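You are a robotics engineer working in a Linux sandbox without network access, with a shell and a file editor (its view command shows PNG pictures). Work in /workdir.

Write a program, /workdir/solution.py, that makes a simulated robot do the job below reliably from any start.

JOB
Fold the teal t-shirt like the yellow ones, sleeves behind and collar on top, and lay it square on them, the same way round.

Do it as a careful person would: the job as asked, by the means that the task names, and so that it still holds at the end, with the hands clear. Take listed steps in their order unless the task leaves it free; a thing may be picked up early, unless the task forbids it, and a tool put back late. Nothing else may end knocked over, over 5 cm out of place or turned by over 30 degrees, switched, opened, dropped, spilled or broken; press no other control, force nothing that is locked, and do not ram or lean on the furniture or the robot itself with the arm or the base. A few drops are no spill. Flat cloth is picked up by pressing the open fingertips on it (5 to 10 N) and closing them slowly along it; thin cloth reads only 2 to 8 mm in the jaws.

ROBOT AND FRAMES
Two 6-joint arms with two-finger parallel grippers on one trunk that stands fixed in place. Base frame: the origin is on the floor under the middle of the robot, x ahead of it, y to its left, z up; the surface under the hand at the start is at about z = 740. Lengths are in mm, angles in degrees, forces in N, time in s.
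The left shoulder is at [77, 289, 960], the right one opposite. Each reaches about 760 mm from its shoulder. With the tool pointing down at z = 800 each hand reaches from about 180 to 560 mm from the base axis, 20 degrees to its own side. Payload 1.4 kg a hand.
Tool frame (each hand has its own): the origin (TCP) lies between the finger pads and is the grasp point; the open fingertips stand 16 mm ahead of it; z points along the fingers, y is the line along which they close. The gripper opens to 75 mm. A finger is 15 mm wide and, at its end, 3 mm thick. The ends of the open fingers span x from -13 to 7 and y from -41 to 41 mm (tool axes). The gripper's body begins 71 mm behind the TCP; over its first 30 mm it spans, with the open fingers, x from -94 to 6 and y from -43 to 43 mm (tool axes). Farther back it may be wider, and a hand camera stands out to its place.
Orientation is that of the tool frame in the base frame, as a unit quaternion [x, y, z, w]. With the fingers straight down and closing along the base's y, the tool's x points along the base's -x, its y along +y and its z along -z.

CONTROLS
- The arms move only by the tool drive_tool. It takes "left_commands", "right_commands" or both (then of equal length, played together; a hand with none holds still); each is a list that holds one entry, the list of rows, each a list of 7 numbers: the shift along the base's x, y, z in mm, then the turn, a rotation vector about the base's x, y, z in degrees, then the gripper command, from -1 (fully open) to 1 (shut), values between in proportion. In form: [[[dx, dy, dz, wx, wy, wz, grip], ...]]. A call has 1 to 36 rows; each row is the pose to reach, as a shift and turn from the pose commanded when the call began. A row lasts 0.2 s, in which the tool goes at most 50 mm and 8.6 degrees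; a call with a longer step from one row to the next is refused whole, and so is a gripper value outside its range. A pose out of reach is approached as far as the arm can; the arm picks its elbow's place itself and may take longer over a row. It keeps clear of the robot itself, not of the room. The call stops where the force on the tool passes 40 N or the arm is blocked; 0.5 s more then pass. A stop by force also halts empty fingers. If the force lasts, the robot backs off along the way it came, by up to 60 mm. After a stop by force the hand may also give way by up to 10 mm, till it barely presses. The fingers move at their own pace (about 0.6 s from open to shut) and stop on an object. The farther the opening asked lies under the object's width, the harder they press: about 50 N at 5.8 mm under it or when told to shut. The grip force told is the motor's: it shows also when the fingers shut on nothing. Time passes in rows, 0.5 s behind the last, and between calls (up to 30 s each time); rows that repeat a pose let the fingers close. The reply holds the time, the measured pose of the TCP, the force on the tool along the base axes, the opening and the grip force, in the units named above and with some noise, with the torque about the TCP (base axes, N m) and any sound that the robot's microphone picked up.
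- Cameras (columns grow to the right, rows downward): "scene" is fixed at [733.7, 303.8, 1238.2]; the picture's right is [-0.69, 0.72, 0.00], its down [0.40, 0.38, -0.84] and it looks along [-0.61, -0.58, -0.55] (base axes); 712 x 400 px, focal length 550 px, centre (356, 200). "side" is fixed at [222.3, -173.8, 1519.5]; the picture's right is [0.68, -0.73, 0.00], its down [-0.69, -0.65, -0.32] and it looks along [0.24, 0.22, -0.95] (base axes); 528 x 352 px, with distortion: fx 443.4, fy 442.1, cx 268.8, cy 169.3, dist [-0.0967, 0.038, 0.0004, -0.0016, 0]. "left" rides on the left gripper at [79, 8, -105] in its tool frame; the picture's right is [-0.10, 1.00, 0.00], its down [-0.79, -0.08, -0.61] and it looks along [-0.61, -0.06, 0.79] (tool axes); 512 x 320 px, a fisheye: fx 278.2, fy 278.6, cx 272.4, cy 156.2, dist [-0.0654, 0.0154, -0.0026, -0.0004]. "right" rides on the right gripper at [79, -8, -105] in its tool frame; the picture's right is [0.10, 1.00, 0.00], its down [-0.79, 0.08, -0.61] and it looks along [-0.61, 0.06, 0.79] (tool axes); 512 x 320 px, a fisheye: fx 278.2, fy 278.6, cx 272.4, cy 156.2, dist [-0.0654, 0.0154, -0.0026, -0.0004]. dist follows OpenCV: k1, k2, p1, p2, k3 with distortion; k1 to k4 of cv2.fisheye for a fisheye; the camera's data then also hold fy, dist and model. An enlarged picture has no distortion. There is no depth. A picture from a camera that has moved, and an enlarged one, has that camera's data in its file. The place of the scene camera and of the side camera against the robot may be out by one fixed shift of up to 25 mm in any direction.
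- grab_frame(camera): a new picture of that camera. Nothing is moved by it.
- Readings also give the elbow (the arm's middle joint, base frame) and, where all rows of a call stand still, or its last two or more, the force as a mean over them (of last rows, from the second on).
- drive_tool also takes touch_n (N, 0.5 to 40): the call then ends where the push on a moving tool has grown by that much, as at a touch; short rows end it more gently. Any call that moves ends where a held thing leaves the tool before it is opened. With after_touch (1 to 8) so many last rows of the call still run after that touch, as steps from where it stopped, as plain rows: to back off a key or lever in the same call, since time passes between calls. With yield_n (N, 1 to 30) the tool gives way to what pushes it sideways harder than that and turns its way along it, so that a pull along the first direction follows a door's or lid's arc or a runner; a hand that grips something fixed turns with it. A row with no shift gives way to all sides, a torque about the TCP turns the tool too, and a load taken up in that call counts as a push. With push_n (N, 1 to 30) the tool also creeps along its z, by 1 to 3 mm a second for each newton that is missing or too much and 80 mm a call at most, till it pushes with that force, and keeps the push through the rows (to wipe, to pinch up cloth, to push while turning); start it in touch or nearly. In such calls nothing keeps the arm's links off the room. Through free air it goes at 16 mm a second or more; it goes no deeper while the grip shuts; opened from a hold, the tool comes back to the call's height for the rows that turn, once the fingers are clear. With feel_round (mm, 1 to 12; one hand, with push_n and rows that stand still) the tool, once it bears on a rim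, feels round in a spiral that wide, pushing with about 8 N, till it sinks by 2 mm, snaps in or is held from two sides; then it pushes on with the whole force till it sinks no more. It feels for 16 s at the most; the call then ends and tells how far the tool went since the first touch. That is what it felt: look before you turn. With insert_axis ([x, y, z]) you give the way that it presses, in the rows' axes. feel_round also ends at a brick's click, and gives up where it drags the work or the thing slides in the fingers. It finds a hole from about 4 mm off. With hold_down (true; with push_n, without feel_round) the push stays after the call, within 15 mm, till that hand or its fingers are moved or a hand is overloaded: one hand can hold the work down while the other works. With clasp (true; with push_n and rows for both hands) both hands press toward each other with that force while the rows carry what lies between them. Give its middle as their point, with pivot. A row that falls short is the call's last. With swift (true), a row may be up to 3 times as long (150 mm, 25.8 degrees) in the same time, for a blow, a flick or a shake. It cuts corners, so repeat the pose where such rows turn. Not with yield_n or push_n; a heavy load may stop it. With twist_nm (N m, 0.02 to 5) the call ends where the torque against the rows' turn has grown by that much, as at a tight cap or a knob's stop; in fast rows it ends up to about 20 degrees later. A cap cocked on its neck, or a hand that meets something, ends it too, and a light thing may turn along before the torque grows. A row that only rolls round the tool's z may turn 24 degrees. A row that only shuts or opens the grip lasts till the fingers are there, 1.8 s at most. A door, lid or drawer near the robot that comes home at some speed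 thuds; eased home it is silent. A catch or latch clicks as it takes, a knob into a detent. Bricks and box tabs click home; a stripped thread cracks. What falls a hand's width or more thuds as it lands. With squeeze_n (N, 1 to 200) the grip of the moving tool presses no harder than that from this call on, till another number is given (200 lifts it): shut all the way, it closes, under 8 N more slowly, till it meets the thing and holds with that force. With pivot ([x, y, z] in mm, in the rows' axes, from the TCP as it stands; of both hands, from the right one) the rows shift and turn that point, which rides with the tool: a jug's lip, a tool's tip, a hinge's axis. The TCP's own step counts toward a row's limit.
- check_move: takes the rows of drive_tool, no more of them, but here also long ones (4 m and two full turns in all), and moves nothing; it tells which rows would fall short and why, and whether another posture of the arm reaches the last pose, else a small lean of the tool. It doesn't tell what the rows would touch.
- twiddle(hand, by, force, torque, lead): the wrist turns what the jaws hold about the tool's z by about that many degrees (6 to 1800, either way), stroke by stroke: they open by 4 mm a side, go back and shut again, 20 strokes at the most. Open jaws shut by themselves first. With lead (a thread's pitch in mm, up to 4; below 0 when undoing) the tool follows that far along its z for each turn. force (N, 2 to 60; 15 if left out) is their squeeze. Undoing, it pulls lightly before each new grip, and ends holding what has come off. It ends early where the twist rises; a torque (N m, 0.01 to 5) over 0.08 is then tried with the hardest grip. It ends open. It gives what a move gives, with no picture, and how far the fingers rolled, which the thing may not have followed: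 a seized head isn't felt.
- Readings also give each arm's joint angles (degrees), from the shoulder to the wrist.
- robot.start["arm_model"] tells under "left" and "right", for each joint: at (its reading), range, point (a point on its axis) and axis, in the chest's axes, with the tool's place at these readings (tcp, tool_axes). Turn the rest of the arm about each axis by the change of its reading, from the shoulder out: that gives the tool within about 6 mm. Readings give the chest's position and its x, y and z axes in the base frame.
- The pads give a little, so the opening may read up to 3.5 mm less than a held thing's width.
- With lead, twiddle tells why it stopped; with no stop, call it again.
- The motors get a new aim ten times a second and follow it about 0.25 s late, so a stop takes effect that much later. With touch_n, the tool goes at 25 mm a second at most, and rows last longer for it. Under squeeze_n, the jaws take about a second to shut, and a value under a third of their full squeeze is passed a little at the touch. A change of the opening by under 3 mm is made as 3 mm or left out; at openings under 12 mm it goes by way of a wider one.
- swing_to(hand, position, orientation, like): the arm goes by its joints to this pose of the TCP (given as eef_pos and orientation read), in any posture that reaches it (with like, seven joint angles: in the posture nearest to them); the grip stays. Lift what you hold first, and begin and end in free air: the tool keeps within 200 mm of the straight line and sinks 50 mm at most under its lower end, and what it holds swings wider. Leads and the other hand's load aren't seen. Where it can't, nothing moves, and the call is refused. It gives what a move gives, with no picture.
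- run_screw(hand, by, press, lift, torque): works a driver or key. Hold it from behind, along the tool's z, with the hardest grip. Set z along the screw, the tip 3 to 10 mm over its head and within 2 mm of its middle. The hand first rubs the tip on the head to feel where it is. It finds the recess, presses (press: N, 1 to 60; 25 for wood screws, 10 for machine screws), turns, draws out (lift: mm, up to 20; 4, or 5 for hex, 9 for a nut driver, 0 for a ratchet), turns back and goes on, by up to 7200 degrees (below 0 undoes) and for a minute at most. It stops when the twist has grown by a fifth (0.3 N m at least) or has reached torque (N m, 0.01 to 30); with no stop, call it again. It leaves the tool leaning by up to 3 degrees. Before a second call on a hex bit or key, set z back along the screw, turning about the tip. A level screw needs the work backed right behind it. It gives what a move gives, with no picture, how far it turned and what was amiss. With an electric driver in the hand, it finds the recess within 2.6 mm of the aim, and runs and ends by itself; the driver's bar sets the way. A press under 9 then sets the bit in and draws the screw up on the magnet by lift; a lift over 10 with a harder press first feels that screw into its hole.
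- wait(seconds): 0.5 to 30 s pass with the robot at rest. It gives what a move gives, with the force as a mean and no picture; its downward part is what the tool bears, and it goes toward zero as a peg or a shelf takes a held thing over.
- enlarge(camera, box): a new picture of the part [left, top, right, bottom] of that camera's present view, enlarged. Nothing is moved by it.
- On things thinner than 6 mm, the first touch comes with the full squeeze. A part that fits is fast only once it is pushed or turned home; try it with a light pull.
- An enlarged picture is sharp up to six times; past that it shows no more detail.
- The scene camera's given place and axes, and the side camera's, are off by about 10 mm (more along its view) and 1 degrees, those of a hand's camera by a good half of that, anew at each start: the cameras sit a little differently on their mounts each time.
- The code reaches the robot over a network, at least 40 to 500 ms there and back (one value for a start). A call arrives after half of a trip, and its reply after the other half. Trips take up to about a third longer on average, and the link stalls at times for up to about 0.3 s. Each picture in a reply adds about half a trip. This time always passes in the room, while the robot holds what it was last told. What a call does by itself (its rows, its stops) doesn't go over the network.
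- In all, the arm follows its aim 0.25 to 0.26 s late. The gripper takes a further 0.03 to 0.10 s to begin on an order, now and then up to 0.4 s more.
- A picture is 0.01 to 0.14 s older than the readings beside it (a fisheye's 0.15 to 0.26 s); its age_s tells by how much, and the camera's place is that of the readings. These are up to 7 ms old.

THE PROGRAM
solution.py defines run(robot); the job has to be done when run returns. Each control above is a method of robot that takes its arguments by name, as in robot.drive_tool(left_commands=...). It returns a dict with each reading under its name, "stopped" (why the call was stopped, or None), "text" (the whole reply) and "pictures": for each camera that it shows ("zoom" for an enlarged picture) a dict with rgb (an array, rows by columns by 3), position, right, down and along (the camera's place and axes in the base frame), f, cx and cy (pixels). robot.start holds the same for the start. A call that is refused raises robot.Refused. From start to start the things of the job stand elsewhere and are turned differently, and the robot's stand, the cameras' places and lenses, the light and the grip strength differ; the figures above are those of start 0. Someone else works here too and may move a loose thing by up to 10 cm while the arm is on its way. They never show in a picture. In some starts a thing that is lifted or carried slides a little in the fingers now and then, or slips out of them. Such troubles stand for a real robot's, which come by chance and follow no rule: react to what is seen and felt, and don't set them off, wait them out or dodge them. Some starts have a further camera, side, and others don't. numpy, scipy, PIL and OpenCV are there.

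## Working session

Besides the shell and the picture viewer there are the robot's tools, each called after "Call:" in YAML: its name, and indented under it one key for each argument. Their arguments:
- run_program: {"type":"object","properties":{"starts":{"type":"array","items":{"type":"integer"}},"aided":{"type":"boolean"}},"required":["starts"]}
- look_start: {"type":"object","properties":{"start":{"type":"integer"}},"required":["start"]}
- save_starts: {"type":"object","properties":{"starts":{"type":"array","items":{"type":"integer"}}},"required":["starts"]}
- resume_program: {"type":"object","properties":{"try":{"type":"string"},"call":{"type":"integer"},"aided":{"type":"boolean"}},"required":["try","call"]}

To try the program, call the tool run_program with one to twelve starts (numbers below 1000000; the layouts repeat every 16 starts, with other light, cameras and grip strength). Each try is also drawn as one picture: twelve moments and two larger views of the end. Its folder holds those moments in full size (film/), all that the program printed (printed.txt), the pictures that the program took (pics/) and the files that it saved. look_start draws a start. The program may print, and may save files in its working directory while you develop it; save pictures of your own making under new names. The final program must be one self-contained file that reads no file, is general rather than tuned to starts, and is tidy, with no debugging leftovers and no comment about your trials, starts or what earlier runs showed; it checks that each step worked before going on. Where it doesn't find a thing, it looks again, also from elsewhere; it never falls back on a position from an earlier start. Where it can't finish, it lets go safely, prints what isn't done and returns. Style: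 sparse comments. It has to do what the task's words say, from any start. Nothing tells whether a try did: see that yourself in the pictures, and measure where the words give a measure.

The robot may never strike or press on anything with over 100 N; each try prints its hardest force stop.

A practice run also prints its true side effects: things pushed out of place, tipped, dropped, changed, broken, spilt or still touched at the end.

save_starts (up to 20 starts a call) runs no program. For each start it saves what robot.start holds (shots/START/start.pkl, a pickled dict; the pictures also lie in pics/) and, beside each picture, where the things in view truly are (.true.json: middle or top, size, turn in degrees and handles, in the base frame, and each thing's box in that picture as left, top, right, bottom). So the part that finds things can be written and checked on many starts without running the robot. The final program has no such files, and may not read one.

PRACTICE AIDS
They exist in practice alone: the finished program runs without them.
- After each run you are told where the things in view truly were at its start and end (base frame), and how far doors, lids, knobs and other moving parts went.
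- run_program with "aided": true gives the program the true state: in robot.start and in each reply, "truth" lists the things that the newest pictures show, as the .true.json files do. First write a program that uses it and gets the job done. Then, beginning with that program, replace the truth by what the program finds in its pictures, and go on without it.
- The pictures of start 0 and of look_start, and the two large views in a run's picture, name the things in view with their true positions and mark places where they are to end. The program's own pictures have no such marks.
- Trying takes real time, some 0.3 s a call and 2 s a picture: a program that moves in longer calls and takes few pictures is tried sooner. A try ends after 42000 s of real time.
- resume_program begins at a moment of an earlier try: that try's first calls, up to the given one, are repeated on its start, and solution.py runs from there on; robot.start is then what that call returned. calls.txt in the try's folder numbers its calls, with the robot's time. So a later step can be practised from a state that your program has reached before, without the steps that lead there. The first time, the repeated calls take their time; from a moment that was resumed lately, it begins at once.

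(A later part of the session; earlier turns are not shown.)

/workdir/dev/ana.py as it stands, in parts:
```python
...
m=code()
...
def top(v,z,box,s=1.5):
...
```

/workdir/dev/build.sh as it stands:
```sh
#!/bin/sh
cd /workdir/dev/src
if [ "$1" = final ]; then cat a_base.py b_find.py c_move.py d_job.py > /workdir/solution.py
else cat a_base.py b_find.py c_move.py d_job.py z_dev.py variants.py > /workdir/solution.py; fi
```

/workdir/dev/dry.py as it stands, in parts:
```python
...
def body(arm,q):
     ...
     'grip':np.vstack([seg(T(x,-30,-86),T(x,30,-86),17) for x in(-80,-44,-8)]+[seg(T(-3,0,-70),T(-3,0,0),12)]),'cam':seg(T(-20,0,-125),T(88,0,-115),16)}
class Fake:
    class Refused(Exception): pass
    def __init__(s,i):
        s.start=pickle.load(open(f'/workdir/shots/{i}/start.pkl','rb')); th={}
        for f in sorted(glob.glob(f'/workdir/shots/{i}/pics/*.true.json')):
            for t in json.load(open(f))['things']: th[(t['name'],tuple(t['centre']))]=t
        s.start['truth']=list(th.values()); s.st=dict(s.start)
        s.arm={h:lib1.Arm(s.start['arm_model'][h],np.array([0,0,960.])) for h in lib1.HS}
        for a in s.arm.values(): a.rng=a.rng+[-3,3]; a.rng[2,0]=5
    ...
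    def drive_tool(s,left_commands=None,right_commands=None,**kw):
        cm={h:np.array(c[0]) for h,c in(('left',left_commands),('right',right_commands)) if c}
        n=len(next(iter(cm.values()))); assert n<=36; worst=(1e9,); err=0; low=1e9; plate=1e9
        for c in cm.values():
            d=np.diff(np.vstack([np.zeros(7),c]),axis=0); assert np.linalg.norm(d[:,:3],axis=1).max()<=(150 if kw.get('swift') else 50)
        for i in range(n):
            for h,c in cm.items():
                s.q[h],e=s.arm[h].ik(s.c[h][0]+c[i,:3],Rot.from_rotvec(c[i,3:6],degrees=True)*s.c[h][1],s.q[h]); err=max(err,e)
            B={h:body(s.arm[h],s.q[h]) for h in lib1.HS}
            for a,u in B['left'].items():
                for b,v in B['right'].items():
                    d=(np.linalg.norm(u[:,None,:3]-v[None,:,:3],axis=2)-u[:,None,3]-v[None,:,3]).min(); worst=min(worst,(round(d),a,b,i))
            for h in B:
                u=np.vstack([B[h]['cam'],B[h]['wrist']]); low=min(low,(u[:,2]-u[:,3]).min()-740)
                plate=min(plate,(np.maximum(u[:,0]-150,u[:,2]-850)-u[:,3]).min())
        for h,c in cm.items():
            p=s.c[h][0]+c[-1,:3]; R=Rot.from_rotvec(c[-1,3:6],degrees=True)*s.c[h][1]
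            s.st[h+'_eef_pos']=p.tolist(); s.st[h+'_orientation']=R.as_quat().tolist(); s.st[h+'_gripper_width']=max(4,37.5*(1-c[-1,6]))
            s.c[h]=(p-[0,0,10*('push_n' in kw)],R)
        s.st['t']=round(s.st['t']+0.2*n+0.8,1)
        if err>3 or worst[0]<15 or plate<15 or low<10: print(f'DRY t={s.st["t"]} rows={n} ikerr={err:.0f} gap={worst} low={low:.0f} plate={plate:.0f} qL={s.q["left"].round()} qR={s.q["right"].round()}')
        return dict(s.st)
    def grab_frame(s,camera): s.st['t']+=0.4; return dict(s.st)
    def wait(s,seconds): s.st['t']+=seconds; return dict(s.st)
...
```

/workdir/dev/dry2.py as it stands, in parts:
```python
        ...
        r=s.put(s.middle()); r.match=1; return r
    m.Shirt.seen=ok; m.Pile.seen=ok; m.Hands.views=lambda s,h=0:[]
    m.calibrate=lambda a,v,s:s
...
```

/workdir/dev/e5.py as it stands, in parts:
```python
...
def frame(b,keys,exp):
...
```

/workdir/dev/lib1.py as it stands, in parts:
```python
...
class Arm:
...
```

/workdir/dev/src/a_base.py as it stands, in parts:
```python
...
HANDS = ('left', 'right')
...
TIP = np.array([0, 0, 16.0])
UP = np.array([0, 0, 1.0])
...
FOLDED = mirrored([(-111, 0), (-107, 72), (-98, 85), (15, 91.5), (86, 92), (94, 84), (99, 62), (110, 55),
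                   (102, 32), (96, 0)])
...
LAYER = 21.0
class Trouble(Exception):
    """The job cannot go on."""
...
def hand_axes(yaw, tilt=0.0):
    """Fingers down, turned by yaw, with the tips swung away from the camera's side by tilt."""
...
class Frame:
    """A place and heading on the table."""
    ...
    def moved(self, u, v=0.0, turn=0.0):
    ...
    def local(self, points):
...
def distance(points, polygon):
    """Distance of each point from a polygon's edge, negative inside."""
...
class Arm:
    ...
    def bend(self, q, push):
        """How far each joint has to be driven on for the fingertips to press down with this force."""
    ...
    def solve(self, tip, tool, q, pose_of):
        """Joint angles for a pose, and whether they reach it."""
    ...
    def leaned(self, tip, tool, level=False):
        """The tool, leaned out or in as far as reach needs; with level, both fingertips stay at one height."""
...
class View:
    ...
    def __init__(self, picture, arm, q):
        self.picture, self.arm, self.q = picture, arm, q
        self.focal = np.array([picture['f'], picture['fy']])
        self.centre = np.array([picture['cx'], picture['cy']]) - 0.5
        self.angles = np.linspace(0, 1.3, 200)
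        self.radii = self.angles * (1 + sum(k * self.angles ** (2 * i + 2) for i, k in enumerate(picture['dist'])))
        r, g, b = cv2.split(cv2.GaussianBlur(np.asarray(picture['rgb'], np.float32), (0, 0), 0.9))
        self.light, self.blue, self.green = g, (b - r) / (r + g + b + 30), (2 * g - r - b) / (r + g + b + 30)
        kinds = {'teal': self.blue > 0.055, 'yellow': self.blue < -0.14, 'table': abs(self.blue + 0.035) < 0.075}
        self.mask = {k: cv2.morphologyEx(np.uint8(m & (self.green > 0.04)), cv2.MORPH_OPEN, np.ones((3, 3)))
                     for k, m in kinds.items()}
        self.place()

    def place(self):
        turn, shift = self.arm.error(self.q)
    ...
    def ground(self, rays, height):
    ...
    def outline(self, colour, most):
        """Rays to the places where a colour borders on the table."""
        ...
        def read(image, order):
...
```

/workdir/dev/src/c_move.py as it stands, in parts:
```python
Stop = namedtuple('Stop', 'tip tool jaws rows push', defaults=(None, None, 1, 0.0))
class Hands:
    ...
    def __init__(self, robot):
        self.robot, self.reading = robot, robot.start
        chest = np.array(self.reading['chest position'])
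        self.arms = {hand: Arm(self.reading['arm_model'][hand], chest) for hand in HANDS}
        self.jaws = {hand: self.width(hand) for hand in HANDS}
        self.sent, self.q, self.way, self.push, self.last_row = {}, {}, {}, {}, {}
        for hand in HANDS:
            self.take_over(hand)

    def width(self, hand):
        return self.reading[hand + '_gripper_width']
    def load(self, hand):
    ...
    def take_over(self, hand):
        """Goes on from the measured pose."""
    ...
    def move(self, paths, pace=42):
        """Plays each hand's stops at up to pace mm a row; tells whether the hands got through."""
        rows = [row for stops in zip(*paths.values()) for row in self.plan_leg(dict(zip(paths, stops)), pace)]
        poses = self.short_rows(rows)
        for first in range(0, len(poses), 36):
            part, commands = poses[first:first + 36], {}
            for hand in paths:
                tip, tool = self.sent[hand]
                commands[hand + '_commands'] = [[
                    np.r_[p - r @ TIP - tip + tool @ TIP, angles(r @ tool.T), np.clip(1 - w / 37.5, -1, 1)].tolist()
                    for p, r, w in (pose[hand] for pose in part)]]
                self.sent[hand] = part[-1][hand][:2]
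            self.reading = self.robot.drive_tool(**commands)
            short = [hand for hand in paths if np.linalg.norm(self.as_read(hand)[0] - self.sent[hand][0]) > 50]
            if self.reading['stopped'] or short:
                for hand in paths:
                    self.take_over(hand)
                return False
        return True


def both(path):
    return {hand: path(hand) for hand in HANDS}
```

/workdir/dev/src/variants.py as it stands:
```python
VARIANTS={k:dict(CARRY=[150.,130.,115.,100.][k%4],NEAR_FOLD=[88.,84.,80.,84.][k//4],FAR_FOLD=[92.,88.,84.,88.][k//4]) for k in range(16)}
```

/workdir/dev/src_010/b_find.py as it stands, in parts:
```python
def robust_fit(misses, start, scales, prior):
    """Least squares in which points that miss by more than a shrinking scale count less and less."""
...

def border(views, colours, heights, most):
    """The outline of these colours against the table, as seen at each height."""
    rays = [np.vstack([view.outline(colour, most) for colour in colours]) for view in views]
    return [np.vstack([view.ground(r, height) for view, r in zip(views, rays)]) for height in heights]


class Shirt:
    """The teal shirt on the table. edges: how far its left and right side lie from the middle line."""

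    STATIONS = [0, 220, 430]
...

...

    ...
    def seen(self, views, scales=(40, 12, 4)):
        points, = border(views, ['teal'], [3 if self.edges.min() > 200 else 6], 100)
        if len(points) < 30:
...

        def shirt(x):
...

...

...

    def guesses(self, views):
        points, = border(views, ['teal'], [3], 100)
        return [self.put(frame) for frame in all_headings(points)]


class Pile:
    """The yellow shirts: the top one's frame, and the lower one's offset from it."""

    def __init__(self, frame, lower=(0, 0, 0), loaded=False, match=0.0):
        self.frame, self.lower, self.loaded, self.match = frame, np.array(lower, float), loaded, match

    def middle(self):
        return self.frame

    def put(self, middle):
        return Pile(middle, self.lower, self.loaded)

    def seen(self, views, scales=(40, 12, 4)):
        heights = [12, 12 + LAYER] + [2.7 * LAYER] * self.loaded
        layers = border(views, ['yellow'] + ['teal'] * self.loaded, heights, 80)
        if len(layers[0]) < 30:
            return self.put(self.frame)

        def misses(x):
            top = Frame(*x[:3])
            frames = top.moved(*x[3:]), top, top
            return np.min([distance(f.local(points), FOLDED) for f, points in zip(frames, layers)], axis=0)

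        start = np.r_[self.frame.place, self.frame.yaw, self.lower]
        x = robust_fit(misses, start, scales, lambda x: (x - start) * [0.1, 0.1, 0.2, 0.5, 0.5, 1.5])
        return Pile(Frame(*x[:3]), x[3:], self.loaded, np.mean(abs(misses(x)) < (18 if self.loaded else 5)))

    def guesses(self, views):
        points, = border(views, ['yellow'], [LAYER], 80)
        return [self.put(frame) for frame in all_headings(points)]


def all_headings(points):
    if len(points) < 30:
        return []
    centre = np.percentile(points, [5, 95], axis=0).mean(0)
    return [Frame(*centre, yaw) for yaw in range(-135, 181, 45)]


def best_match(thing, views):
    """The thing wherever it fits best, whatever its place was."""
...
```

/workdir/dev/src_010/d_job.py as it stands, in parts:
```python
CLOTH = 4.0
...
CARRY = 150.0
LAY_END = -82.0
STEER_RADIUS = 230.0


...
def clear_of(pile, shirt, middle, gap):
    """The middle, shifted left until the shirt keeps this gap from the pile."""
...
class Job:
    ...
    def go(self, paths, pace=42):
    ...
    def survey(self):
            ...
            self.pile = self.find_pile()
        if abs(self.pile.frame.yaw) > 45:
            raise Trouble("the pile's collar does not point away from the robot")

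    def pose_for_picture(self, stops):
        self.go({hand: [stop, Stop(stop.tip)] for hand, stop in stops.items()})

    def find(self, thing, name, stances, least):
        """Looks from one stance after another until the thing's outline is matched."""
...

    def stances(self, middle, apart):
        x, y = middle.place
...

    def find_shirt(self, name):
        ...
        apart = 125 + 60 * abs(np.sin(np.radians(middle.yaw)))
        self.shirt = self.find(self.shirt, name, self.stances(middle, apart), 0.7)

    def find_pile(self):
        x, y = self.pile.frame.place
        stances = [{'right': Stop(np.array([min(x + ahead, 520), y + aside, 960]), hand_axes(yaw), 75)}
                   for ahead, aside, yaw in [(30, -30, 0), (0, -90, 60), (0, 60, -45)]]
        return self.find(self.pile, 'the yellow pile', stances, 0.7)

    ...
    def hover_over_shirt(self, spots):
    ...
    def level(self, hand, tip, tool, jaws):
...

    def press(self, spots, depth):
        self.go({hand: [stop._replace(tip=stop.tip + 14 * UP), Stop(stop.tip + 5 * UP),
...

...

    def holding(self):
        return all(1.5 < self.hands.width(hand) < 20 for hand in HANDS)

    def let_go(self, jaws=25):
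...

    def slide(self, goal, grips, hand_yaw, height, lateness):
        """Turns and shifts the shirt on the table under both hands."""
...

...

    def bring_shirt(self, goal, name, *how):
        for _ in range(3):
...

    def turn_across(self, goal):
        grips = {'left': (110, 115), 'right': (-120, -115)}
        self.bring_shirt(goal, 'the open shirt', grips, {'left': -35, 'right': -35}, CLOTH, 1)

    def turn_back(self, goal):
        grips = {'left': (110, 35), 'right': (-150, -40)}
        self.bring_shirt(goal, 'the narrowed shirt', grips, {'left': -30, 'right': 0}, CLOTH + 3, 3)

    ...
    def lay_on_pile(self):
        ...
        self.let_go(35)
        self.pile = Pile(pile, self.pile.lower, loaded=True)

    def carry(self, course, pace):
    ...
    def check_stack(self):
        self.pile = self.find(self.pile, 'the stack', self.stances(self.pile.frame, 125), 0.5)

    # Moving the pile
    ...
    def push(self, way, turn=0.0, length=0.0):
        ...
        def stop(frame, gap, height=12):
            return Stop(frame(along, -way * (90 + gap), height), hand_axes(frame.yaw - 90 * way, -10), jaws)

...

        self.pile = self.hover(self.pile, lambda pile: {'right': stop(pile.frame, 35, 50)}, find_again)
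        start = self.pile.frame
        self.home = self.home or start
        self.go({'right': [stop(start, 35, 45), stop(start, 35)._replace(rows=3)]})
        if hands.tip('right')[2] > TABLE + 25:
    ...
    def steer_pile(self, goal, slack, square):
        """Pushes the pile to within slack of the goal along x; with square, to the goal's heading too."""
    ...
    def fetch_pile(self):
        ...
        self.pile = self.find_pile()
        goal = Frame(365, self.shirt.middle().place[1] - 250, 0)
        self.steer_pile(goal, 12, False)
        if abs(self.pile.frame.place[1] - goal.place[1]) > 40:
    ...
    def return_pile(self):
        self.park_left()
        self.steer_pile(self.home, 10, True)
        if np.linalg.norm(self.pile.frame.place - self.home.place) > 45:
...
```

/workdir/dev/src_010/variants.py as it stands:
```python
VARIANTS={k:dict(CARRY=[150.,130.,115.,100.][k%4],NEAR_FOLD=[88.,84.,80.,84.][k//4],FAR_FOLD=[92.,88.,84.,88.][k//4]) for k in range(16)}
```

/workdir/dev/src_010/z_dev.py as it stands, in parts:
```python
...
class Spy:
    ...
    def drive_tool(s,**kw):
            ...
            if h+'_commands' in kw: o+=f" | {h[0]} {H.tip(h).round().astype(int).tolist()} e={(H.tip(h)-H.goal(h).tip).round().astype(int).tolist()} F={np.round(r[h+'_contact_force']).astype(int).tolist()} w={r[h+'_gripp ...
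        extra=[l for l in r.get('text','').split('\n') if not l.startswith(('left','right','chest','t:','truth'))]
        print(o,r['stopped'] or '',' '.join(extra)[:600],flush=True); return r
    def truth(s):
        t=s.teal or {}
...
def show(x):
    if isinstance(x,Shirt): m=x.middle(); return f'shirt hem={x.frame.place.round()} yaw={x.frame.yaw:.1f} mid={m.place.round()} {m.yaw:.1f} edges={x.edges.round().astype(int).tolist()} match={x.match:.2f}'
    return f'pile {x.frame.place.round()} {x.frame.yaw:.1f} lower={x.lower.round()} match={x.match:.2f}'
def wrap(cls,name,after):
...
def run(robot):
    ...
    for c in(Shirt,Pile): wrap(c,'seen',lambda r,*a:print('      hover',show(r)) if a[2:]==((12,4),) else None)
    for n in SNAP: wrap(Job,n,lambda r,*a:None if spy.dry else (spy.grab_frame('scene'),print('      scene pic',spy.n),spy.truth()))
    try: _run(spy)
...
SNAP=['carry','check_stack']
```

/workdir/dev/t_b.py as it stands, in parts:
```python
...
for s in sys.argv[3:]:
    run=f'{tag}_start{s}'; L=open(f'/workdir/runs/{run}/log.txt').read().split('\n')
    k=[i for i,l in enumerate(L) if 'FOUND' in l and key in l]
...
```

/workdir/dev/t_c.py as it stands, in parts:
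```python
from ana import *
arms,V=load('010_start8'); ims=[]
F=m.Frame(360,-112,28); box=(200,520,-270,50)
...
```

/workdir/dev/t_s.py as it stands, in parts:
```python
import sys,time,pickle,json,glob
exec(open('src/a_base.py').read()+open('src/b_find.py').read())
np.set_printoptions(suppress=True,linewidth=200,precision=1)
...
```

```bash
cd /workdir/dev; cat > ed.py <<'E'
def sub(p,*pairs):
    p='/workdir/dev/'+p; s=open(p).read()
    for a,b in pairs:
        assert s.count(a)==1,(p,a,s.count(a))
        s=s.replace(a,b)
    open(p,'w').write(s)
def between(p,a,b,new):
    p='/workdir/dev/'+p; s=open(p).read(); i=s.index(a); j=s.index(b,i) if b else len(s)
    open(p,'w').write(s[:i]+new+s[j:])
E
python3 - <<'E'
from ed import *
between('src/c_move.py','            short = [hand','def both(path)','''            if self.reading['stopped'] or any('out of reach' in key for key in self.reading):
                for hand in paths:
                    self.take_over(hand)
                    self.adrift.add(hand)
                return False
        return True

    def anchor(self):
        """After a call was cut short, makes the robot's commanded pose known again. Only in free air."""
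        while self.adrift:
            hand = self.adrift.pop()
            tip, tool = self.sent[hand]
            self.reading = self.robot.swing_to(hand=hand, position=(tip - tool @ TIP).tolist(),
                                               orientation=Rotation.from_matrix(tool).as_quat().tolist())


''')
sub('src/c_move.py',("        for hand in HANDS:\n            self.take_over(hand)\n\n","        self.adrift = set()\n        for hand in HANDS:\n            self.take_over(hand)\n\n"))
sub('src/a_base.py',("        self.place()\n\n    def place","        self.mask['stack'] = cv2.morphologyEx(self.mask['teal'] | self.mask['yellow'], cv2.MORPH_CLOSE, np.ones((5, 5)))\n        self.place()\n\n    def place"))
between('src/b_find.py','def border(','class Shirt','''def border(views, colour, heights, most):
    """The outline of a colour against the table, as seen at each height."""
    rays = [view.outline(colour, most) for view in views]
    return [np.vstack([view.ground(r, height) for view, r in zip(views, rays)]) for height in heights]


''')
between('src/b_find.py','class Pile','def all_headings','''class Pile:
    """The yellow shirts: the top one's frame, and the offsets from it of the lower one and of a teal one on top."""

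    def __init__(self, frame, lower=(0, 0, 0), upper=None, match=0.0):
        self.frame, self.lower, self.upper, self.match = frame, lower, upper, match

    def middle(self):
        return self.frame

    def put(self, middle):
        return Pile(middle, self.lower, self.upper)

    def fitted(self, views, pile_at, start, firmness, scales):
        loaded = pile_at(start).upper is not None
        layers = border(views, 'stack' if loaded else 'yellow', [12, 12 + LAYER] + [2.6 * LAYER] * loaded, 80)
        if len(layers[0]) < 30:
            return pile_at(start)

        def misses(x):
            pile = pile_at(x)
            return np.min([distance(pile.frame.moved(*offset).local(points), FOLDED)
                           for offset, points in zip([pile.lower, (0, 0, 0), pile.upper], layers)], axis=0)

        x = robust_fit(misses, start, scales, lambda x: (x - start) * firmness)
        found = pile_at(x)
        found.match = np.mean(abs(misses(x)) < (15 if loaded else 6))
        return found

    def seen(self, views, scales=(40, 12, 4)):
        start = np.r_[self.frame.place, self.frame.yaw, self.lower]
        firmness = [0.1, 0.1, 0.2] + ([1, 1, 3] if self.upper is None else [30] * 3)
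        return self.fitted(views, lambda x: Pile(Frame(*x[:3]), x[3:], self.upper), start, firmness, scales)

    def with_shirt(self, views):
        """The pile with the teal shirt as it is seen to lie on it."""
        return self.fitted(views, lambda x: Pile(self.frame, self.lower, x), np.zeros(3), [0.5, 0.5, 1.5], (40, 12))

    def guesses(self, views):
        points, = border(views, 'yellow' if self.upper is None else 'stack', [LAYER], 80)
        return [self.put(frame) for frame in all_headings(points, 45)]


''')
sub('src/b_find.py',("border(views, ['teal'], [3 if","border(views, 'teal', [3 if"),("border(views, ['teal'], [3], 100)\n        return [self.put(frame) for frame in all_headings(points)]","border(views, 'teal', [3], 100)\n        return [self.put(frame) for frame in all_headings(points, 135)]"),
("def all_headings(points):","def all_headings(points, most):"),("range(-135, 181, 45)","range(-most, most + 1, 45)"))
E
cat > t_d.py <<'E'
from ana import *
import re
for s in range(12):
    run=f'010_start{s}'; arms,V=load(run); L=open(f'/workdir/runs/{run}/log.txt').read()
    t=re.search(r'pile \(([^)]*)\)',L).group(1)
    vs=[V[n] for n in sorted(V) if n<19 and V[n].hand=='right']
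    p=m.best_match(m.Pile(m.Frame(380,-340,0)),vs); print(s,t,'|',p.frame.place.round(),round(p.frame.yaw,1),np.round(p.lower),round(p.match,2),end=' || ')
    for k in re.finditer(r'\[(\d+)\] find<find_shirt.*\n   FOUND the open shirt shirt hem=\[\s*(\S+)\s+(\S+?)\s*\] yaw=(\S+).*match=(\S+)',L):
        n=int(k[1]); sh=m.Shirt(m.Frame(float(k[2]),float(k[3]),float(k[4]))).seen([V[n+1],V[n+2]]); print(k[5],round(sh.match,2),end='; ')
    if s==0: print([round(m.Shirt(m.Frame(425,-230,75)).seen([V[n],V[n+1]]).match,2) for n in (31,34,37)],end='')
    print()
arms,V=load('010_start8'); p=m.Pile(m.Frame(360,-112,28),(4,6,-4)).with_shirt([V[103],V[104]]); print(p.upper,p.match)
for n,t in ((108,(360,-112,28)),(113,(398,-208,23)),(115,(398,-208,23)),(120,(402,-297,-14))):
    r=p.put(m.Frame(t[0]+10,t[1]-10,t[2]+5)).seen([V[n]]); print(t,r.frame.place.round(),round(r.frame.yaw),r.match)
E
OMP_NUM_THREADS=1 python3 t_d.py
```

```text
0 394.0, -444.0, 5.0 | [ 392. -441.] 4.3 [ 4.  1. -2.] 0.97 || [np.float64(0.5), np.float64(0.61), np.float64(0.41)]
1 423.0, -389.0, 0.0 | [ 424. -388.] -1.8 [ 2.  2. -2.] 1.0 || 0.93 0.91; 
2 411.0, -293.0, 6.0 | [ 410. -289.] 4.9 [ 5. -0. -2.] 1.0 || 0.70 0.68; 
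3 341.0, -395.0, 4.0 | [ 340. -394.] 3.4 [ 4.  2. -3.] 1.0 || 0.88 0.86; 
4 332.0, -368.0, 5.0 | [ 334. -372.] 5.0 [ 5.  8. -3.] 0.99 || 0.96 0.96; 
5 523.0, -301.0, 2.0 | [ 523. -300.] -0.7 [ 3.  2. -1.] 1.0 || 0.76 0.74; 0.74 0.8; 
6 352.0, -383.0, -5.0 | [ 352. -381.] -5.5 [ 3.  1. -2.] 1.0 || 0.85 0.86; 
7 306.0, -248.0, -3.0 | [ 303. -249.] -2.7 [ 7.  6. -3.] 0.97 || 0.74 0.87; 
8 423.0, -310.0, -3.0 | [ 423. -317.] -2.0 [ 3.  9. -4.] 0.99 || 0.70 0.65; 0.80 0.8; 
9 359.0, -445.0, -1.0 | [ 358. -443.] -3.3 [ 5.  2. -1.] 0.93 || 
10 322.0, -283.0, 0.0 | [ 322. -285.] 0.8 [ 6.  6. -3.] 0.99 || 
11 359.0, -427.0, -5.0 | [ 359. -426.] -5.9 [ 5.  1. -2.] 0.94 || 
[ 6.97885606 -4.67330378 -0.49496381] 0.7625
(360, -112, 28) [ 371. -111.] 35 1.0
(398, -208, 23) [ 402. -211.] 21 0.7875
(398, -208, 23) [ 410. -205.] 30 1.0
(402, -297, -14) [ 407. -302.] -18 0.9
```

```bash
cd /workdir/dev; python3 - <<'E'
from ed import *
J='src/d_job.py'
sub(J,("STEER_RADIUS = 230.0\n","STEER_RADIUS = 200.0\nPILE_SIDE, PILE_TAPER = 96.0, 4.0\nSLIDE_PUSH, PINCH_PUSH = 4.5, 4.0\nSTRETCH = 1.025\n"),
("        if abs(self.pile.frame.yaw) > 45:\n            raise Trouble(\"the pile's collar does not point away from the robot\")\n",""),
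("        self.go({hand: [stop, Stop(stop.tip)] for hand, stop in stops.items()})\n",
 "        self.hands.anchor()\n        self.go({hand: [stop, Stop(stop.tip)] for hand, stop in stops.items()})\n"),
)
between(J,'    def find(self','    def stances','''    def find(self, thing, name, stances):
        """Looks from one stance after another until the thing's outline is matched."""
        views = []
        for stance in stances:
            self.pose_for_picture(stance)
            views += self.hands.views(stance)
            found = thing.seen(views)
            if found.match < 0.6:
                found = max(found, best_match(thing, views), key=lambda t: t.match)
            if found.match >= 0.75:
                break
        if found.match < 0.45:
            raise Trouble(f'{name} is not seen as it should lie')
        return found

''')
sub(J,("self.stances(middle, apart), 0.7)","self.stances(middle, apart))"),
("""Stop(np.array([min(x + ahead, 520), y + aside, 960]), hand_axes(yaw), 75)}
                   for ahead, aside, yaw in [(30, -30, 0), (0, -90, 60), (0, 60, -45)]]
        return self.find(self.pile, 'the yellow pile', stances, 0.7)""","""Stop(np.array([max(x + ahead, 290), y + aside, 975]), hand_axes(yaw), 75)}
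                   for ahead, aside, yaw in [(-70, -10, 0), (-20, -130, 70), (-40, 90, -50)]]
        return self.find(self.pile, 'the yellow pile', stances)"""),
)
between(J,'    def press(self','    def holding','''    def press(self, spots, push):
        self.go({hand: [stop._replace(tip=stop.tip + 14 * UP), Stop(stop.tip + 4 * UP),
                        Stop(stop.tip, rows=2, push=push / 2), Stop(stop.tip - UP, rows=2, push=push)]
                 for hand, stop in spots.items()})

    def pinch(self, spots_on, drift):
        """Presses both hands on the cloth and gathers a ridge of it between the fingers of each."""
        hands = self.hands
        for push in PINCH_PUSH + np.array([0, 2, 4, 4]):
            self.press(self.hover_over_shirt(spots_on), push)
            self.go(both(lambda hand: [Stop(hands.goal(hand).tip + drift, jaws=0, rows=5, push=push),
                                       Stop(hands.goal(hand).tip + drift, push=push / 2)]))
            if self.holding():
                return
            self.let_go()
            self.find_shirt('the shirt')
        raise Trouble('the cloth could not be pinched')

''')
between(J,'    def slide(self','    def bring_shirt','''    def slide(self, goal, grips, height, lateness):
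        """Turns and shifts the shirt on the table, held taut under both hands."""
        def spots(middle, share=0):
            stretch = 1 + (STRETCH - 1) * min(1, 4 * share)
            return {hand: self.level(hand, middle(u * stretch, v * stretch, height),
                                     hand_axes(middle.yaw + yaw, share * tilt), 75)
                    for hand, (u, v, yaw, tilt) in grips.items()}

        self.press(self.hover_over_shirt(lambda shirt: spots(shirt.middle())), SLIDE_PUSH)
        start = self.shirt.middle()
        turn = goal.yaw - start.yaw
        goal = clear_of(self.pile, self.shirt, goal, 25)
        course = []
        for share in np.linspace(0, 1, 3 + int(abs(turn) / 8.5))[1:]:
            place = start.place + (goal.place - start.place) * [share, share ** lateness]
            middle = Frame(*place, start.yaw + share * turn * 1.03)
            course.append(spots(clear_of(self.pile, self.shirt, middle, 10 * min(1, 3 * share)), share))
        self.go(both(lambda hand: [stops[hand]._replace(push=SLIDE_PUSH) for stops in course] + [
            course[-1][hand]._replace(rows=2), course[-1][hand]._replace(tip=course[-1][hand].tip + 60 * UP)]), 30)
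        self.shirt = self.shirt.put(goal)

''')
sub(J,("""        grips = {'left': (110, 115), 'right': (-120, -115)}
        self.bring_shirt(goal, 'the open shirt', grips, {'left': -35, 'right': -35}, CLOTH, 1)""",
"""        grips = {'left': (110, 115, -35, 0), 'right': (-120, -115, -35, 0)}
        self.bring_shirt(goal, 'the open shirt', grips, CLOTH, 1)"""),
("""        grips = {'left': (110, 35), 'right': (-150, -40)}
        self.bring_shirt(goal, 'the narrowed shirt', grips, {'left': -30, 'right': 0}, CLOTH + 3, 3)""",
"""        grips = {'left': (110, 42, -30, 0), 'right': (-150, -44, 25, 22)}
        self.bring_shirt(goal, 'the narrowed shirt', grips, CLOTH + 3, 3)"""),
("        self.pile = Pile(pile, self.pile.lower, loaded=True)\n",""),
("        self.pile = self.find(self.pile, 'the stack', self.stances(self.pile.frame, 125), 0.5)\n",
 "        self.pose_for_picture(self.stances(self.pile.frame, 125)[0])\n        self.pile = self.pile.with_shirt(self.hands.views())\n"),
("            return Stop(frame(along, -way * (90 + gap), height), hand_axes(frame.yaw - 90 * way, -10), jaws)",
 "            return Stop(frame(along, -way * (PILE_SIDE + gap), height),\n                        hand_axes(frame.yaw - (90 + PILE_TAPER) * way, -10), jaws)"),
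("stop(pile.frame, 35, 50)","stop(pile.frame, 30, 50)"),("[stop(start, 35, 45), stop(start, 35)._replace(rows=3)]","[stop(start, 30, 45), stop(start, 30)._replace(rows=3)]"),
("        goal = Frame(365, self.shirt.middle().place[1] - 250, 0)\n        self.steer_pile(goal, 12, False)","        goal = Frame(382, self.shirt.middle().place[1] - 250, 0)\n        self.steer_pile(goal, 42, False)"),
("self.steer_pile(self.home, 10, True)","self.steer_pile(self.home, 12, True)"),
)
sub('src/z_dev.py',
("extra=[l for l in r.get('text','').split('\\n') if not l.startswith(('left','right','chest','t:','truth'))]","extra=[k+(': '+str(r[k]) if 'reach' not in k else '') for k in r if k not in s.start and 'joints allow' not in k and 'mean force' not in k and k!='truth']+[l for l in r.get('text','').split('\\n') if l.split(':')[0] not in r]"),
("    def truth(s):","    def swing_to(s,**kw):\n        r=s.r.swing_to(**kw); s.n+=1; print(f'[{s.n}] swing',kw['hand']); return r\n    def truth(s):"),
("lower={x.lower.round()} match","lower={np.round(x.lower)} upper={None if x.upper is None else np.round(x.upper)} match"),
("    for n in SNAP","    wrap(Pile,'with_shirt',lambda r,*a:print('   STACK',show(r)))\n    p0=Job.push\n    def push(s,way,**k): print('   PUSH',way,{a:round(b) for a,b in k.items()}); return p0(s,way,**k)\n    Job.push=push\n    for n in SNAP"),
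)
sub('dry2.py',("m.Shirt.seen=ok;","m.Pile.with_shirt=ok; m.Shirt.seen=ok;"))
sub('dry.py',("        if err>3 or worst[0]<15 or","        if err>3 or worst[0]<GAP or"),("class Fake:","import os; GAP=int(os.environ.get('GAP',15))\nclass Fake:"),("        return dict(s.st)\n    def grab","        return {k:v for k,v in s.st.items()}\n    def grab"))
E
echo "VARIANTS={}" > src/variants.py
cp /workdir/runs/010_start1/solution.py /workdir/solution.py; GAP=45 OMP_NUM_THREADS=1 python3 dry2.py 1 8 2>&1 | grep -E -A1 "DRY|Not done|===|Error|Trace" | cut -c1-110 | grep -v "^--"; ./build.sh; echo NEW;  GAP=45 OMP_NUM_THREADS=1 python3 dry2.py 1 2>&1 | grep -E -A1 "DRY|Not done|===|Error|Trace" | cut -c1-110 | grep -v "^--"
```

```text
=== start 1
layout 1 {'CARRY': 130.0, 'NEAR_FOLD': 88.0, 'FAR_FOLD': 92.0}
DRY t=12.6 rows=5 ikerr=0 gap=(33, 'wrist', 'wrist', 3) low=180 plate=112 qL=[ 43.  16. 113.  52.  91. -47.] q
[5] survey<run rows=5 t=12.6 real=0 | l [297, 126, 854] e=[-3, 4, 4] F=[1, 0, 0] w=75.0 | r [297, -141, 853] e
DRY t=75.4 rows=28 ikerr=0 gap=(4, 'fore', 'wrist', 27) low=66 plate=52 qL=[ 14.  66.  30.  70.  87. -18.] qR=
[25] slide<bring_shirt rows=28 t=75.4 real=1 | l [575, 171, 840] e=[5, 0, 15] F=[1, 0, 0] w=75.0 | r [308, 112
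DRY t=78.8 rows=13 ikerr=0 gap=(11, 'fore', 'wrist', 0) low=179 plate=107 qL=[ 12.  23.  77.  80.  91. -68.] q
[26] find<find_shirt rows=13 t=78.8 real=1 | l [421, 268, 964] e=[-4, 5, 4] F=[1, 0, 0] w=75.0 | r [426, 13, 9
DRY t=115.8 rows=14 ikerr=0 gap=(22, 'grip', 'grip', 12) low=151 plate=153 qL=[ 10.  30.  97.  47.  65. -80.] 
[39] hover<hover_over_shirt rows=14 t=115.8 real=2 | l [449, 193, 832] e=[8, -5, -1] F=[1, 0, 0] w=65.0 | r [4
DRY t=118.0 rows=7 ikerr=0 gap=(24, 'grip', 'grip', 0) low=54 plate=234 qL=[ 10.  41. 106.  30.  65. -80.] qR=
[40] press<pinch rows=7 t=118.0 real=2 | l [435, 195, 735] e=[-6, -3, -8] F=[1, 0, 0] w=65.0 | r [434, 74, 731
DRY t=120.0 rows=6 ikerr=0 gap=(25, 'grip', 'grip', 1) low=58 plate=236 qL=[ 10.  41. 103.  32.  65. -80.] qR=
[41] pinch<lay_on_pile rows=6 t=120.0 real=2 | l [446, 194, 741] e=[2, -4, -2] F=[1, 0, 0] w=4 | r [443, 76, 7
DRY t=124.8 rows=20 ikerr=0 gap=(32, 'grip', 'grip', 0) low=89 plate=214 qL=[ 34.  49.  73.   8. 100. -59.] qR
[42] carry<lay_on_pile rows=20 t=124.8 real=2 | l [620, 0, 876] e=[1, -2, -4] F=[1, 0, 0] w=4 | r [641, -127, 
DRY t=129.8 rows=21 ikerr=0 gap=(36, 'grip', 'grip', 2) low=114 plate=44 qL=[ 69.  28. 118.   5. 107. -21.] qR
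[43] carry<lay_on_pile rows=21 t=129.8 real=2 | l [274, -60, 795] e=[-6, 4, -11] F=[1, 0, 0] w=4 | r [295, -19
DRY t=131.8 rows=6 ikerr=0 gap=(43, 'grip', 'grip', 0) low=123 plate=43 qL=[ 71.  11. 111.  26. 109. -19.] qR=
[44] let_go<lay_on_pile rows=6 t=131.8 real=2 | l [264, -55, 912] e=[2, -5, 13] F=[1, 0, 0] w=35.0 | r [298, -
=== start 8
layout 8 {'CARRY': 150.0, 'NEAR_FOLD': 80.0, 'FAR_FOLD': 84.0}
DRY t=13.0 rows=5 ikerr=0 gap=(31, 'wrist', 'wrist', 3) low=180 plate=112 qL=[ 40.  13. 117.  50.  91. -50.] q
[5] survey<run rows=5 t=13.0 real=0 | l [297, 151, 853] e=[-3, 4, 3] F=[0, 0, 0] w=75.0 | r [297, -116, 854] e
DRY t=75.4 rows=28 ikerr=0 gap=(4, 'fore', 'wrist', 27) low=66 plate=66 qL=[ 14.  68.  28.  68.  86. -18.] qR=
[25] slide<bring_shirt rows=28 t=75.4 real=2 | l [590, 171, 840] e=[4, 0, 15] F=[0, 0, 0] w=75.0 | r [323, 111
DRY t=78.8 rows=13 ikerr=0 gap=(12, 'fore', 'wrist', 0) low=179 plate=105 qL=[ 11.  27.  72.  82.  91. -69.] q
[26] find<find_shirt rows=13 t=78.8 real=2 | l [436, 268, 965] e=[-4, 5, 5] F=[0, 0, 0] w=75.0 | r [441, 14, 9
DRY t=114.4 rows=14 ikerr=0 gap=(24, 'grip', 'grip', 12) low=152 plate=159 qL=[ 10.  33.  93.  49.  65. -80.] 
[39] hover<hover_over_shirt rows=14 t=114.4 real=2 | l [463, 193, 832] e=[7, -5, -1] F=[0, 0, 0] w=65.0 | r [4
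DRY t=116.4 rows=6 ikerr=0 gap=(27, 'grip', 'grip', 0) low=54 plate=249 qL=[ 10.  43. 101.  33.  65. -80.] qR=
[40] press<pinch rows=6 t=116.4 real=2 | l [450, 195, 734] e=[-6, -3, -9] F=[0, 0, 0] w=65.0 | r [450, 74, 731
DRY t=118.4 rows=6 ikerr=0 gap=(25, 'grip', 'grip', 1) low=58 plate=251 qL=[  9.  44.  98.  34.  65. -80.] qR=
[41] pinch<lay_on_pile rows=6 t=118.4 real=2 | l [461, 194, 741] e=[2, -4, -2] F=[0, 0, 0] w=4 | r [458, 76, 7
DRY t=123.0 rows=19 ikerr=0 gap=(32, 'grip', 'grip', 0) low=89 plate=217 qL=[ 36.  40.  84.   8. 106. -54.] qR
[42] carry<lay_on_pile rows=19 t=123.0 real=2 | l [586, 19, 897] e=[1, -2, -3] F=[0, 0, 0] w=4 | r [619, -105,
DRY t=127.6 rows=19 ikerr=0 gap=(39, 'grip', 'grip', 12) low=113 plate=36 qL=[ 70.  30. 113.   9. 110. -14.] q
[43] carry<lay_on_pile rows=19 t=127.6 real=2 | l [274, -70, 795] e=[-5, 2, -11] F=[0, 0, 0] w=4 | r [308, -19
DRY t=129.6 rows=6 ikerr=0 gap=(42, 'grip', 'grip', 0) low=123 plate=33 qL=[ 72.  15. 106.  29. 113. -12.] qR=
[44] let_go<lay_on_pile rows=6 t=129.6 real=2 | l [261, -65, 912] e=[1, -5, 14] F=[0, 0, 0] w=35.0 | r [312, -
NEW
=== start 1
layout 1 {}
DRY t=12.6 rows=5 ikerr=0 gap=(33, 'wrist', 'wrist', 3) low=180 plate=112 qL=[ 43.  16. 113.  52.  91. -47.] q
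[5] survey<run rows=5 t=12.6 real=0 | l [297, 126, 854] e=[-3, 4, 4] F=[1, 0, 0] w=75.0 | r [297, -141, 853] e
DRY t=76.8 rows=29 ikerr=0 gap=(31, 'upper', 'wrist', 28) low=55 plate=11 qL=[ 13.  61.  47.  58.  85. -19.] q
[25] slide<bring_shirt rows=29 t=76.8 real=2 | l [572, 179, 813] e=[-3, 1, 6] F=[1, 0, 0] w=75.0 | r [308, 109
DRY t=79.4 rows=9 ikerr=0 gap=(41, 'fore', 'wrist', 0) low=168 plate=58 qL=[ 12.  23.  77.  80.  91. -68.] qR=
[26] find<find_shirt rows=9 t=79.4 real=2 | l [421, 268, 964] e=[-4, 5, 4] F=[1, 0, 0] w=75.0 | r [426, 14, 95
DRY t=103.8 rows=14 ikerr=0 gap=(23, 'grip', 'grip', 12) low=151 plate=153 qL=[ 10.  30.  97.  47.  65. -80.] 
[34] hover<hover_over_shirt rows=14 t=103.8 real=2 | l [449, 193, 832] e=[8, -5, -1] F=[1, 0, 0] w=65.0 | r [4
DRY t=106.0 rows=7 ikerr=0 gap=(28, 'grip', 'grip', 0) low=44 plate=233 qL=[ 10.  41. 106.  31.  65. -80.] qR=
[35] press<pinch rows=7 t=106.0 real=2 | l [425, 198, 728] e=[-16, 0, -19] F=[1, 0, 0] w=65.0 | r [424, 63, 71
DRY t=108.0 rows=6 ikerr=0 gap=(31, 'grip', 'grip', 5) low=47 plate=235 qL=[ 10.  41. 103.  33.  65. -80.] qR=
[36] pinch<lay_on_pile rows=6 t=108.0 real=2 | l [441, 196, 739] e=[-3, -2, -8] F=[1, 0, 0] w=4 | r [438, 71, 
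DRY t=113.4 rows=23 ikerr=0 gap=(33, 'grip', 'grip', 0) low=89 plate=236 qL=[ 34.  64.  42.  25.  91. -66.] qR
[37] carry<lay_on_pile rows=23 t=113.4 real=2 | l [660, -50, 895] e=[0, -1, -5] F=[1, 0, 0] w=4 | r [658, -180
DRY t=118.0 rows=19 ikerr=0 gap=(34, 'grip', 'grip', 1) low=113 plate=80 qL=[ 57.  28. 119.   1.  95. -40.] qR
[38] carry<lay_on_pile rows=19 t=118.0 real=2 | l [332, -43, 793] e=[-9, 6, -13] F=[1, 0, 0] w=4 | r [330, -18
DRY t=120.0 rows=6 ikerr=0 gap=(41, 'grip', 'grip', 0) low=122 plate=85 qL=[ 58.  11. 113.  20.  96. -39.] qR=
[39] let_go<lay_on_pile rows=6 t=120.0 real=2 | l [327, -37, 912] e=[1, -5, 14] F=[1, 0, 0] w=35.0 | r [330, -
```

```bash
cd /workdir/dev; cat > t_e.py <<'E'
from ana import *
import dry,lib1
st=pickle.load(open('/workdir/shots/1/start.pkl','rb')); A={h:m.Arm(st['arm_model'][h],np.array([0,0,960.])) for h in m.HANDS}; B={h:lib1.Arm(st['arm_model'][h],np.array([0,0,960.])) for h in m.HANDS}
def test(mid,grips):
    worst=(1e9,); plate=1e9
    for dz,push in((7,4.5),(67,0)):
        b={}
        for h,(u,v,yaw,tilt) in grips.items():
            tip=mid(u*1.025,v*1.025,dz); tool=A[h].leaned(tip,m.hand_axes(mid.yaw+yaw,tilt),level=True); q=A[h].solve(tip,tool,A[h].zero,A[h].actual)[0]; b[h]=dry.body(B[h],q+A[h].bend(q,push))
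            u=np.vstack([b[h]['cam'],b[h]['wrist']]); plate=min(plate,(np.maximum(u[:,0]-165,u[:,2]-850)-u[:,3]).min())
        for a,u in b['left'].items():
            for c,v in b['right'].items(): worst=min(worst,(round((np.linalg.norm(u[:,None,:3]-v[None,:,:3],axis=2)-u[:,None,3]-v[None,:,3]).min()),a,c))
    return worst,round(plate)
for y in(140,125):
  for r in [(-150,-44,25,22),(-150,-44,38,22),(-135,-48,38,22),(-135,-48,38,15),(-135,-48,30,12),(-135,-44,0,0),(-135,-44,-25,0),(-135,-48,-40,0),(-120,-48,38,22)]:
    print(y,r,test(m.Frame(460,y,-2.7),{'left':(110,45,-30,0),'right':r}))
E
OMP_NUM_THREADS=1 python3 t_e.py
```

```text
140 (-150, -44, 25, 22) ((39, 'upper', 'wrist'), -4)
140 (-150, -44, 38, 22) ((44, 'upper', 'wrist'), 10)
140 (-135, -48, 38, 22) ((48, 'fore', 'wrist'), 25)
140 (-135, -48, 38, 15) ((35, 'fore', 'wrist'), 35)
140 (-135, -48, 30, 12) ((32, 'fore', 'wrist'), 32)
140 (-135, -44, 0, 0) ((36, 'fore', 'wrist'), 47)
140 (-135, -44, -25, 0) ((49, 'fore', 'wrist'), 56)
140 (-135, -48, -40, 0) ((60, 'fore', 'wrist'), 69)
140 (-120, -48, 38, 22) ((45, 'fore', 'wrist'), 40)
125 (-150, -44, 25, 22) ((43, 'upper', 'wrist'), -4)
125 (-150, -44, 38, 22) ((48, 'upper', 'wrist'), 10)
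125 (-135, -48, 38, 22) ((51, 'fore', 'wrist'), 25)
125 (-135, -48, 38, 15) ((37, 'fore', 'wrist'), 35)
125 (-135, -48, 30, 12) ((33, 'fore', 'wrist'), 32)
125 (-135, -44, 0, 0) ((37, 'fore', 'wrist'), 47)
125 (-135, -44, -25, 0) ((50, 'fore', 'wrist'), 56)
125 (-135, -48, -40, 0) ((62, 'fore', 'wrist'), 69)
125 (-120, -48, 38, 22) ((48, 'fore', 'wrist'), 40)
```

```bash
cd /workdir/dev; python3 - <<'E'
from ed import *
J='src/d_job.py'
sub(J,("""                                     hand_axes(middle.yaw + yaw, share * tilt), 75)
                    for hand, (u, v, yaw, tilt) in grips.items()}""","""                                     hand_axes(middle.yaw + yaw), 75) for hand, (u, v, yaw) in grips.items()}"""),
("{'left': (110, 115, -35, 0), 'right': (-120, -115, -35, 0)}","{'left': (110, 115, -35), 'right': (-120, -115, -35)}"),
("{'left': (110, 42, -30, 0), 'right': (-150, -44, 25, 22)}","{'left': (110, 42, -30), 'right': (-145, -44, -32)}"))
sub('dry.py',("u[:,0]-150","u[:,0]-165"),("plate<15","plate<8"))
E
./build.sh; (GAP=21 OMP_NUM_THREADS=1 python3 dry2.py 0 1 2 3 4 5 6 7 > /tmp/d1.txt 2>&1 &  GAP=21 OMP_NUM_THREADS=1 python3 dry2.py 8 9 10 11 12 13 14 15 > /tmp/d2.txt 2>&1; wait); cat /tmp/d1.txt /tmp/d2.txt | awk '/DRY/{print substr($0,1,150); getline; print "   ",substr($0,1,50)} /Not done|===|Error|Trace|PUSH|total/{printf "%s  ",$0; if($0~/total/) print ""}'
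```

```text
=== start 0     PUSH 1.0 {'length': 305}     PUSH -1.0 {'length': 305}  total 142.4  
=== start 1     PUSH 1.0 {'length': 275}     PUSH -1.0 {'length': 275}  total 141.0  
=== start 2     PUSH 1.0 {'length': 181}     PUSH -1.0 {'length': 181}  total 138.4  
=== start 3     PUSH 1.0 {'turn': -4}     PUSH 1.0 {'length': 267}     PUSH -1.0 {'length': 267}  total 154.2  
=== start 4     PUSH 1.0 {'turn': -8}     PUSH 1.0 {'length': 228}     PUSH -1.0 {'length': 228}     PUSH -1.0 {'turn': 8}  total 168.4  
=== start 5     PUSH 1.0 {'turn': 20}     PUSH 1.0 {'length': 158}     PUSH -1.0 {'length': 158}     PUSH -1.0 {'turn': -20}  total 166.8  
=== start 6     PUSH 1.0 {'length': 271}     PUSH -1.0 {'length': 271}  total 141.6  
=== start 7     PUSH 1.0 {'turn': -10}     PUSH 1.0 {'length': 113}     PUSH -1.0 {'length': 113}     PUSH -1.0 {'turn': 10}  total 165.6  
=== start 8     PUSH 1.0 {'turn': 3}     PUSH 1.0 {'length': 186}     PUSH -1.0 {'length': 186}  total 153.4  
=== start 9     PUSH 1.0 {'length': 306}     PUSH -1.0 {'length': 306}  total 143.0  
=== start 10     PUSH 1.0 {'turn': -7}     PUSH 1.0 {'length': 151}     PUSH -1.0 {'length': 151}     PUSH -1.0 {'turn': 7}  total 166.6  
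=== start 11     PUSH 1.0 {'length': 289}     PUSH -1.0 {'length': 289}  total 143.4  
=== start 12     PUSH 1.0 {'length': 233}     PUSH -1.0 {'length': 233}  total 140.6  
=== start 13     PUSH 1.0 {'length': 206}  DRY t=118.0 rows=19 ikerr=0 gap=(38, 'grip', 'grip', 2) low=114 plate=5 qL=[ 73.  27. 118.   7. 108. -16.] qR=[ 18. -17. 166.   6.  68. -82.]
    [38] carry<lay_on_pile rows=19 t=118.0 real=2 | l 
   PUSH -1.0 {'length': 206}  total 139.0  
=== start 14     PUSH 1.0 {'length': 265}     PUSH -1.0 {'length': 265}  total 141.0  
=== start 15     PUSH 1.0 {'turn': -5}     PUSH 1.0 {'length': 200}     PUSH -1.0 {'length': 200}  total 152.8  
```

```bash
cd /workdir/dev; sed -i 's/goal = Frame(382, self/goal = Frame(387, self/; s/self.steer_pile(goal, 42, False)/self.steer_pile(goal, 39, False)/' src/d_job.py; cat > src/variants.py <<'E'
VARIANTS={k:dict(CARRY=c) for k,c in {0:150.,1:130.,2:115.,3:100.,4:150.,5:130.,7:100.,8:115.,9:130.,10:115.,11:100.,13:150.}.items()}
E
./build.sh
```

```text
(no output)
```

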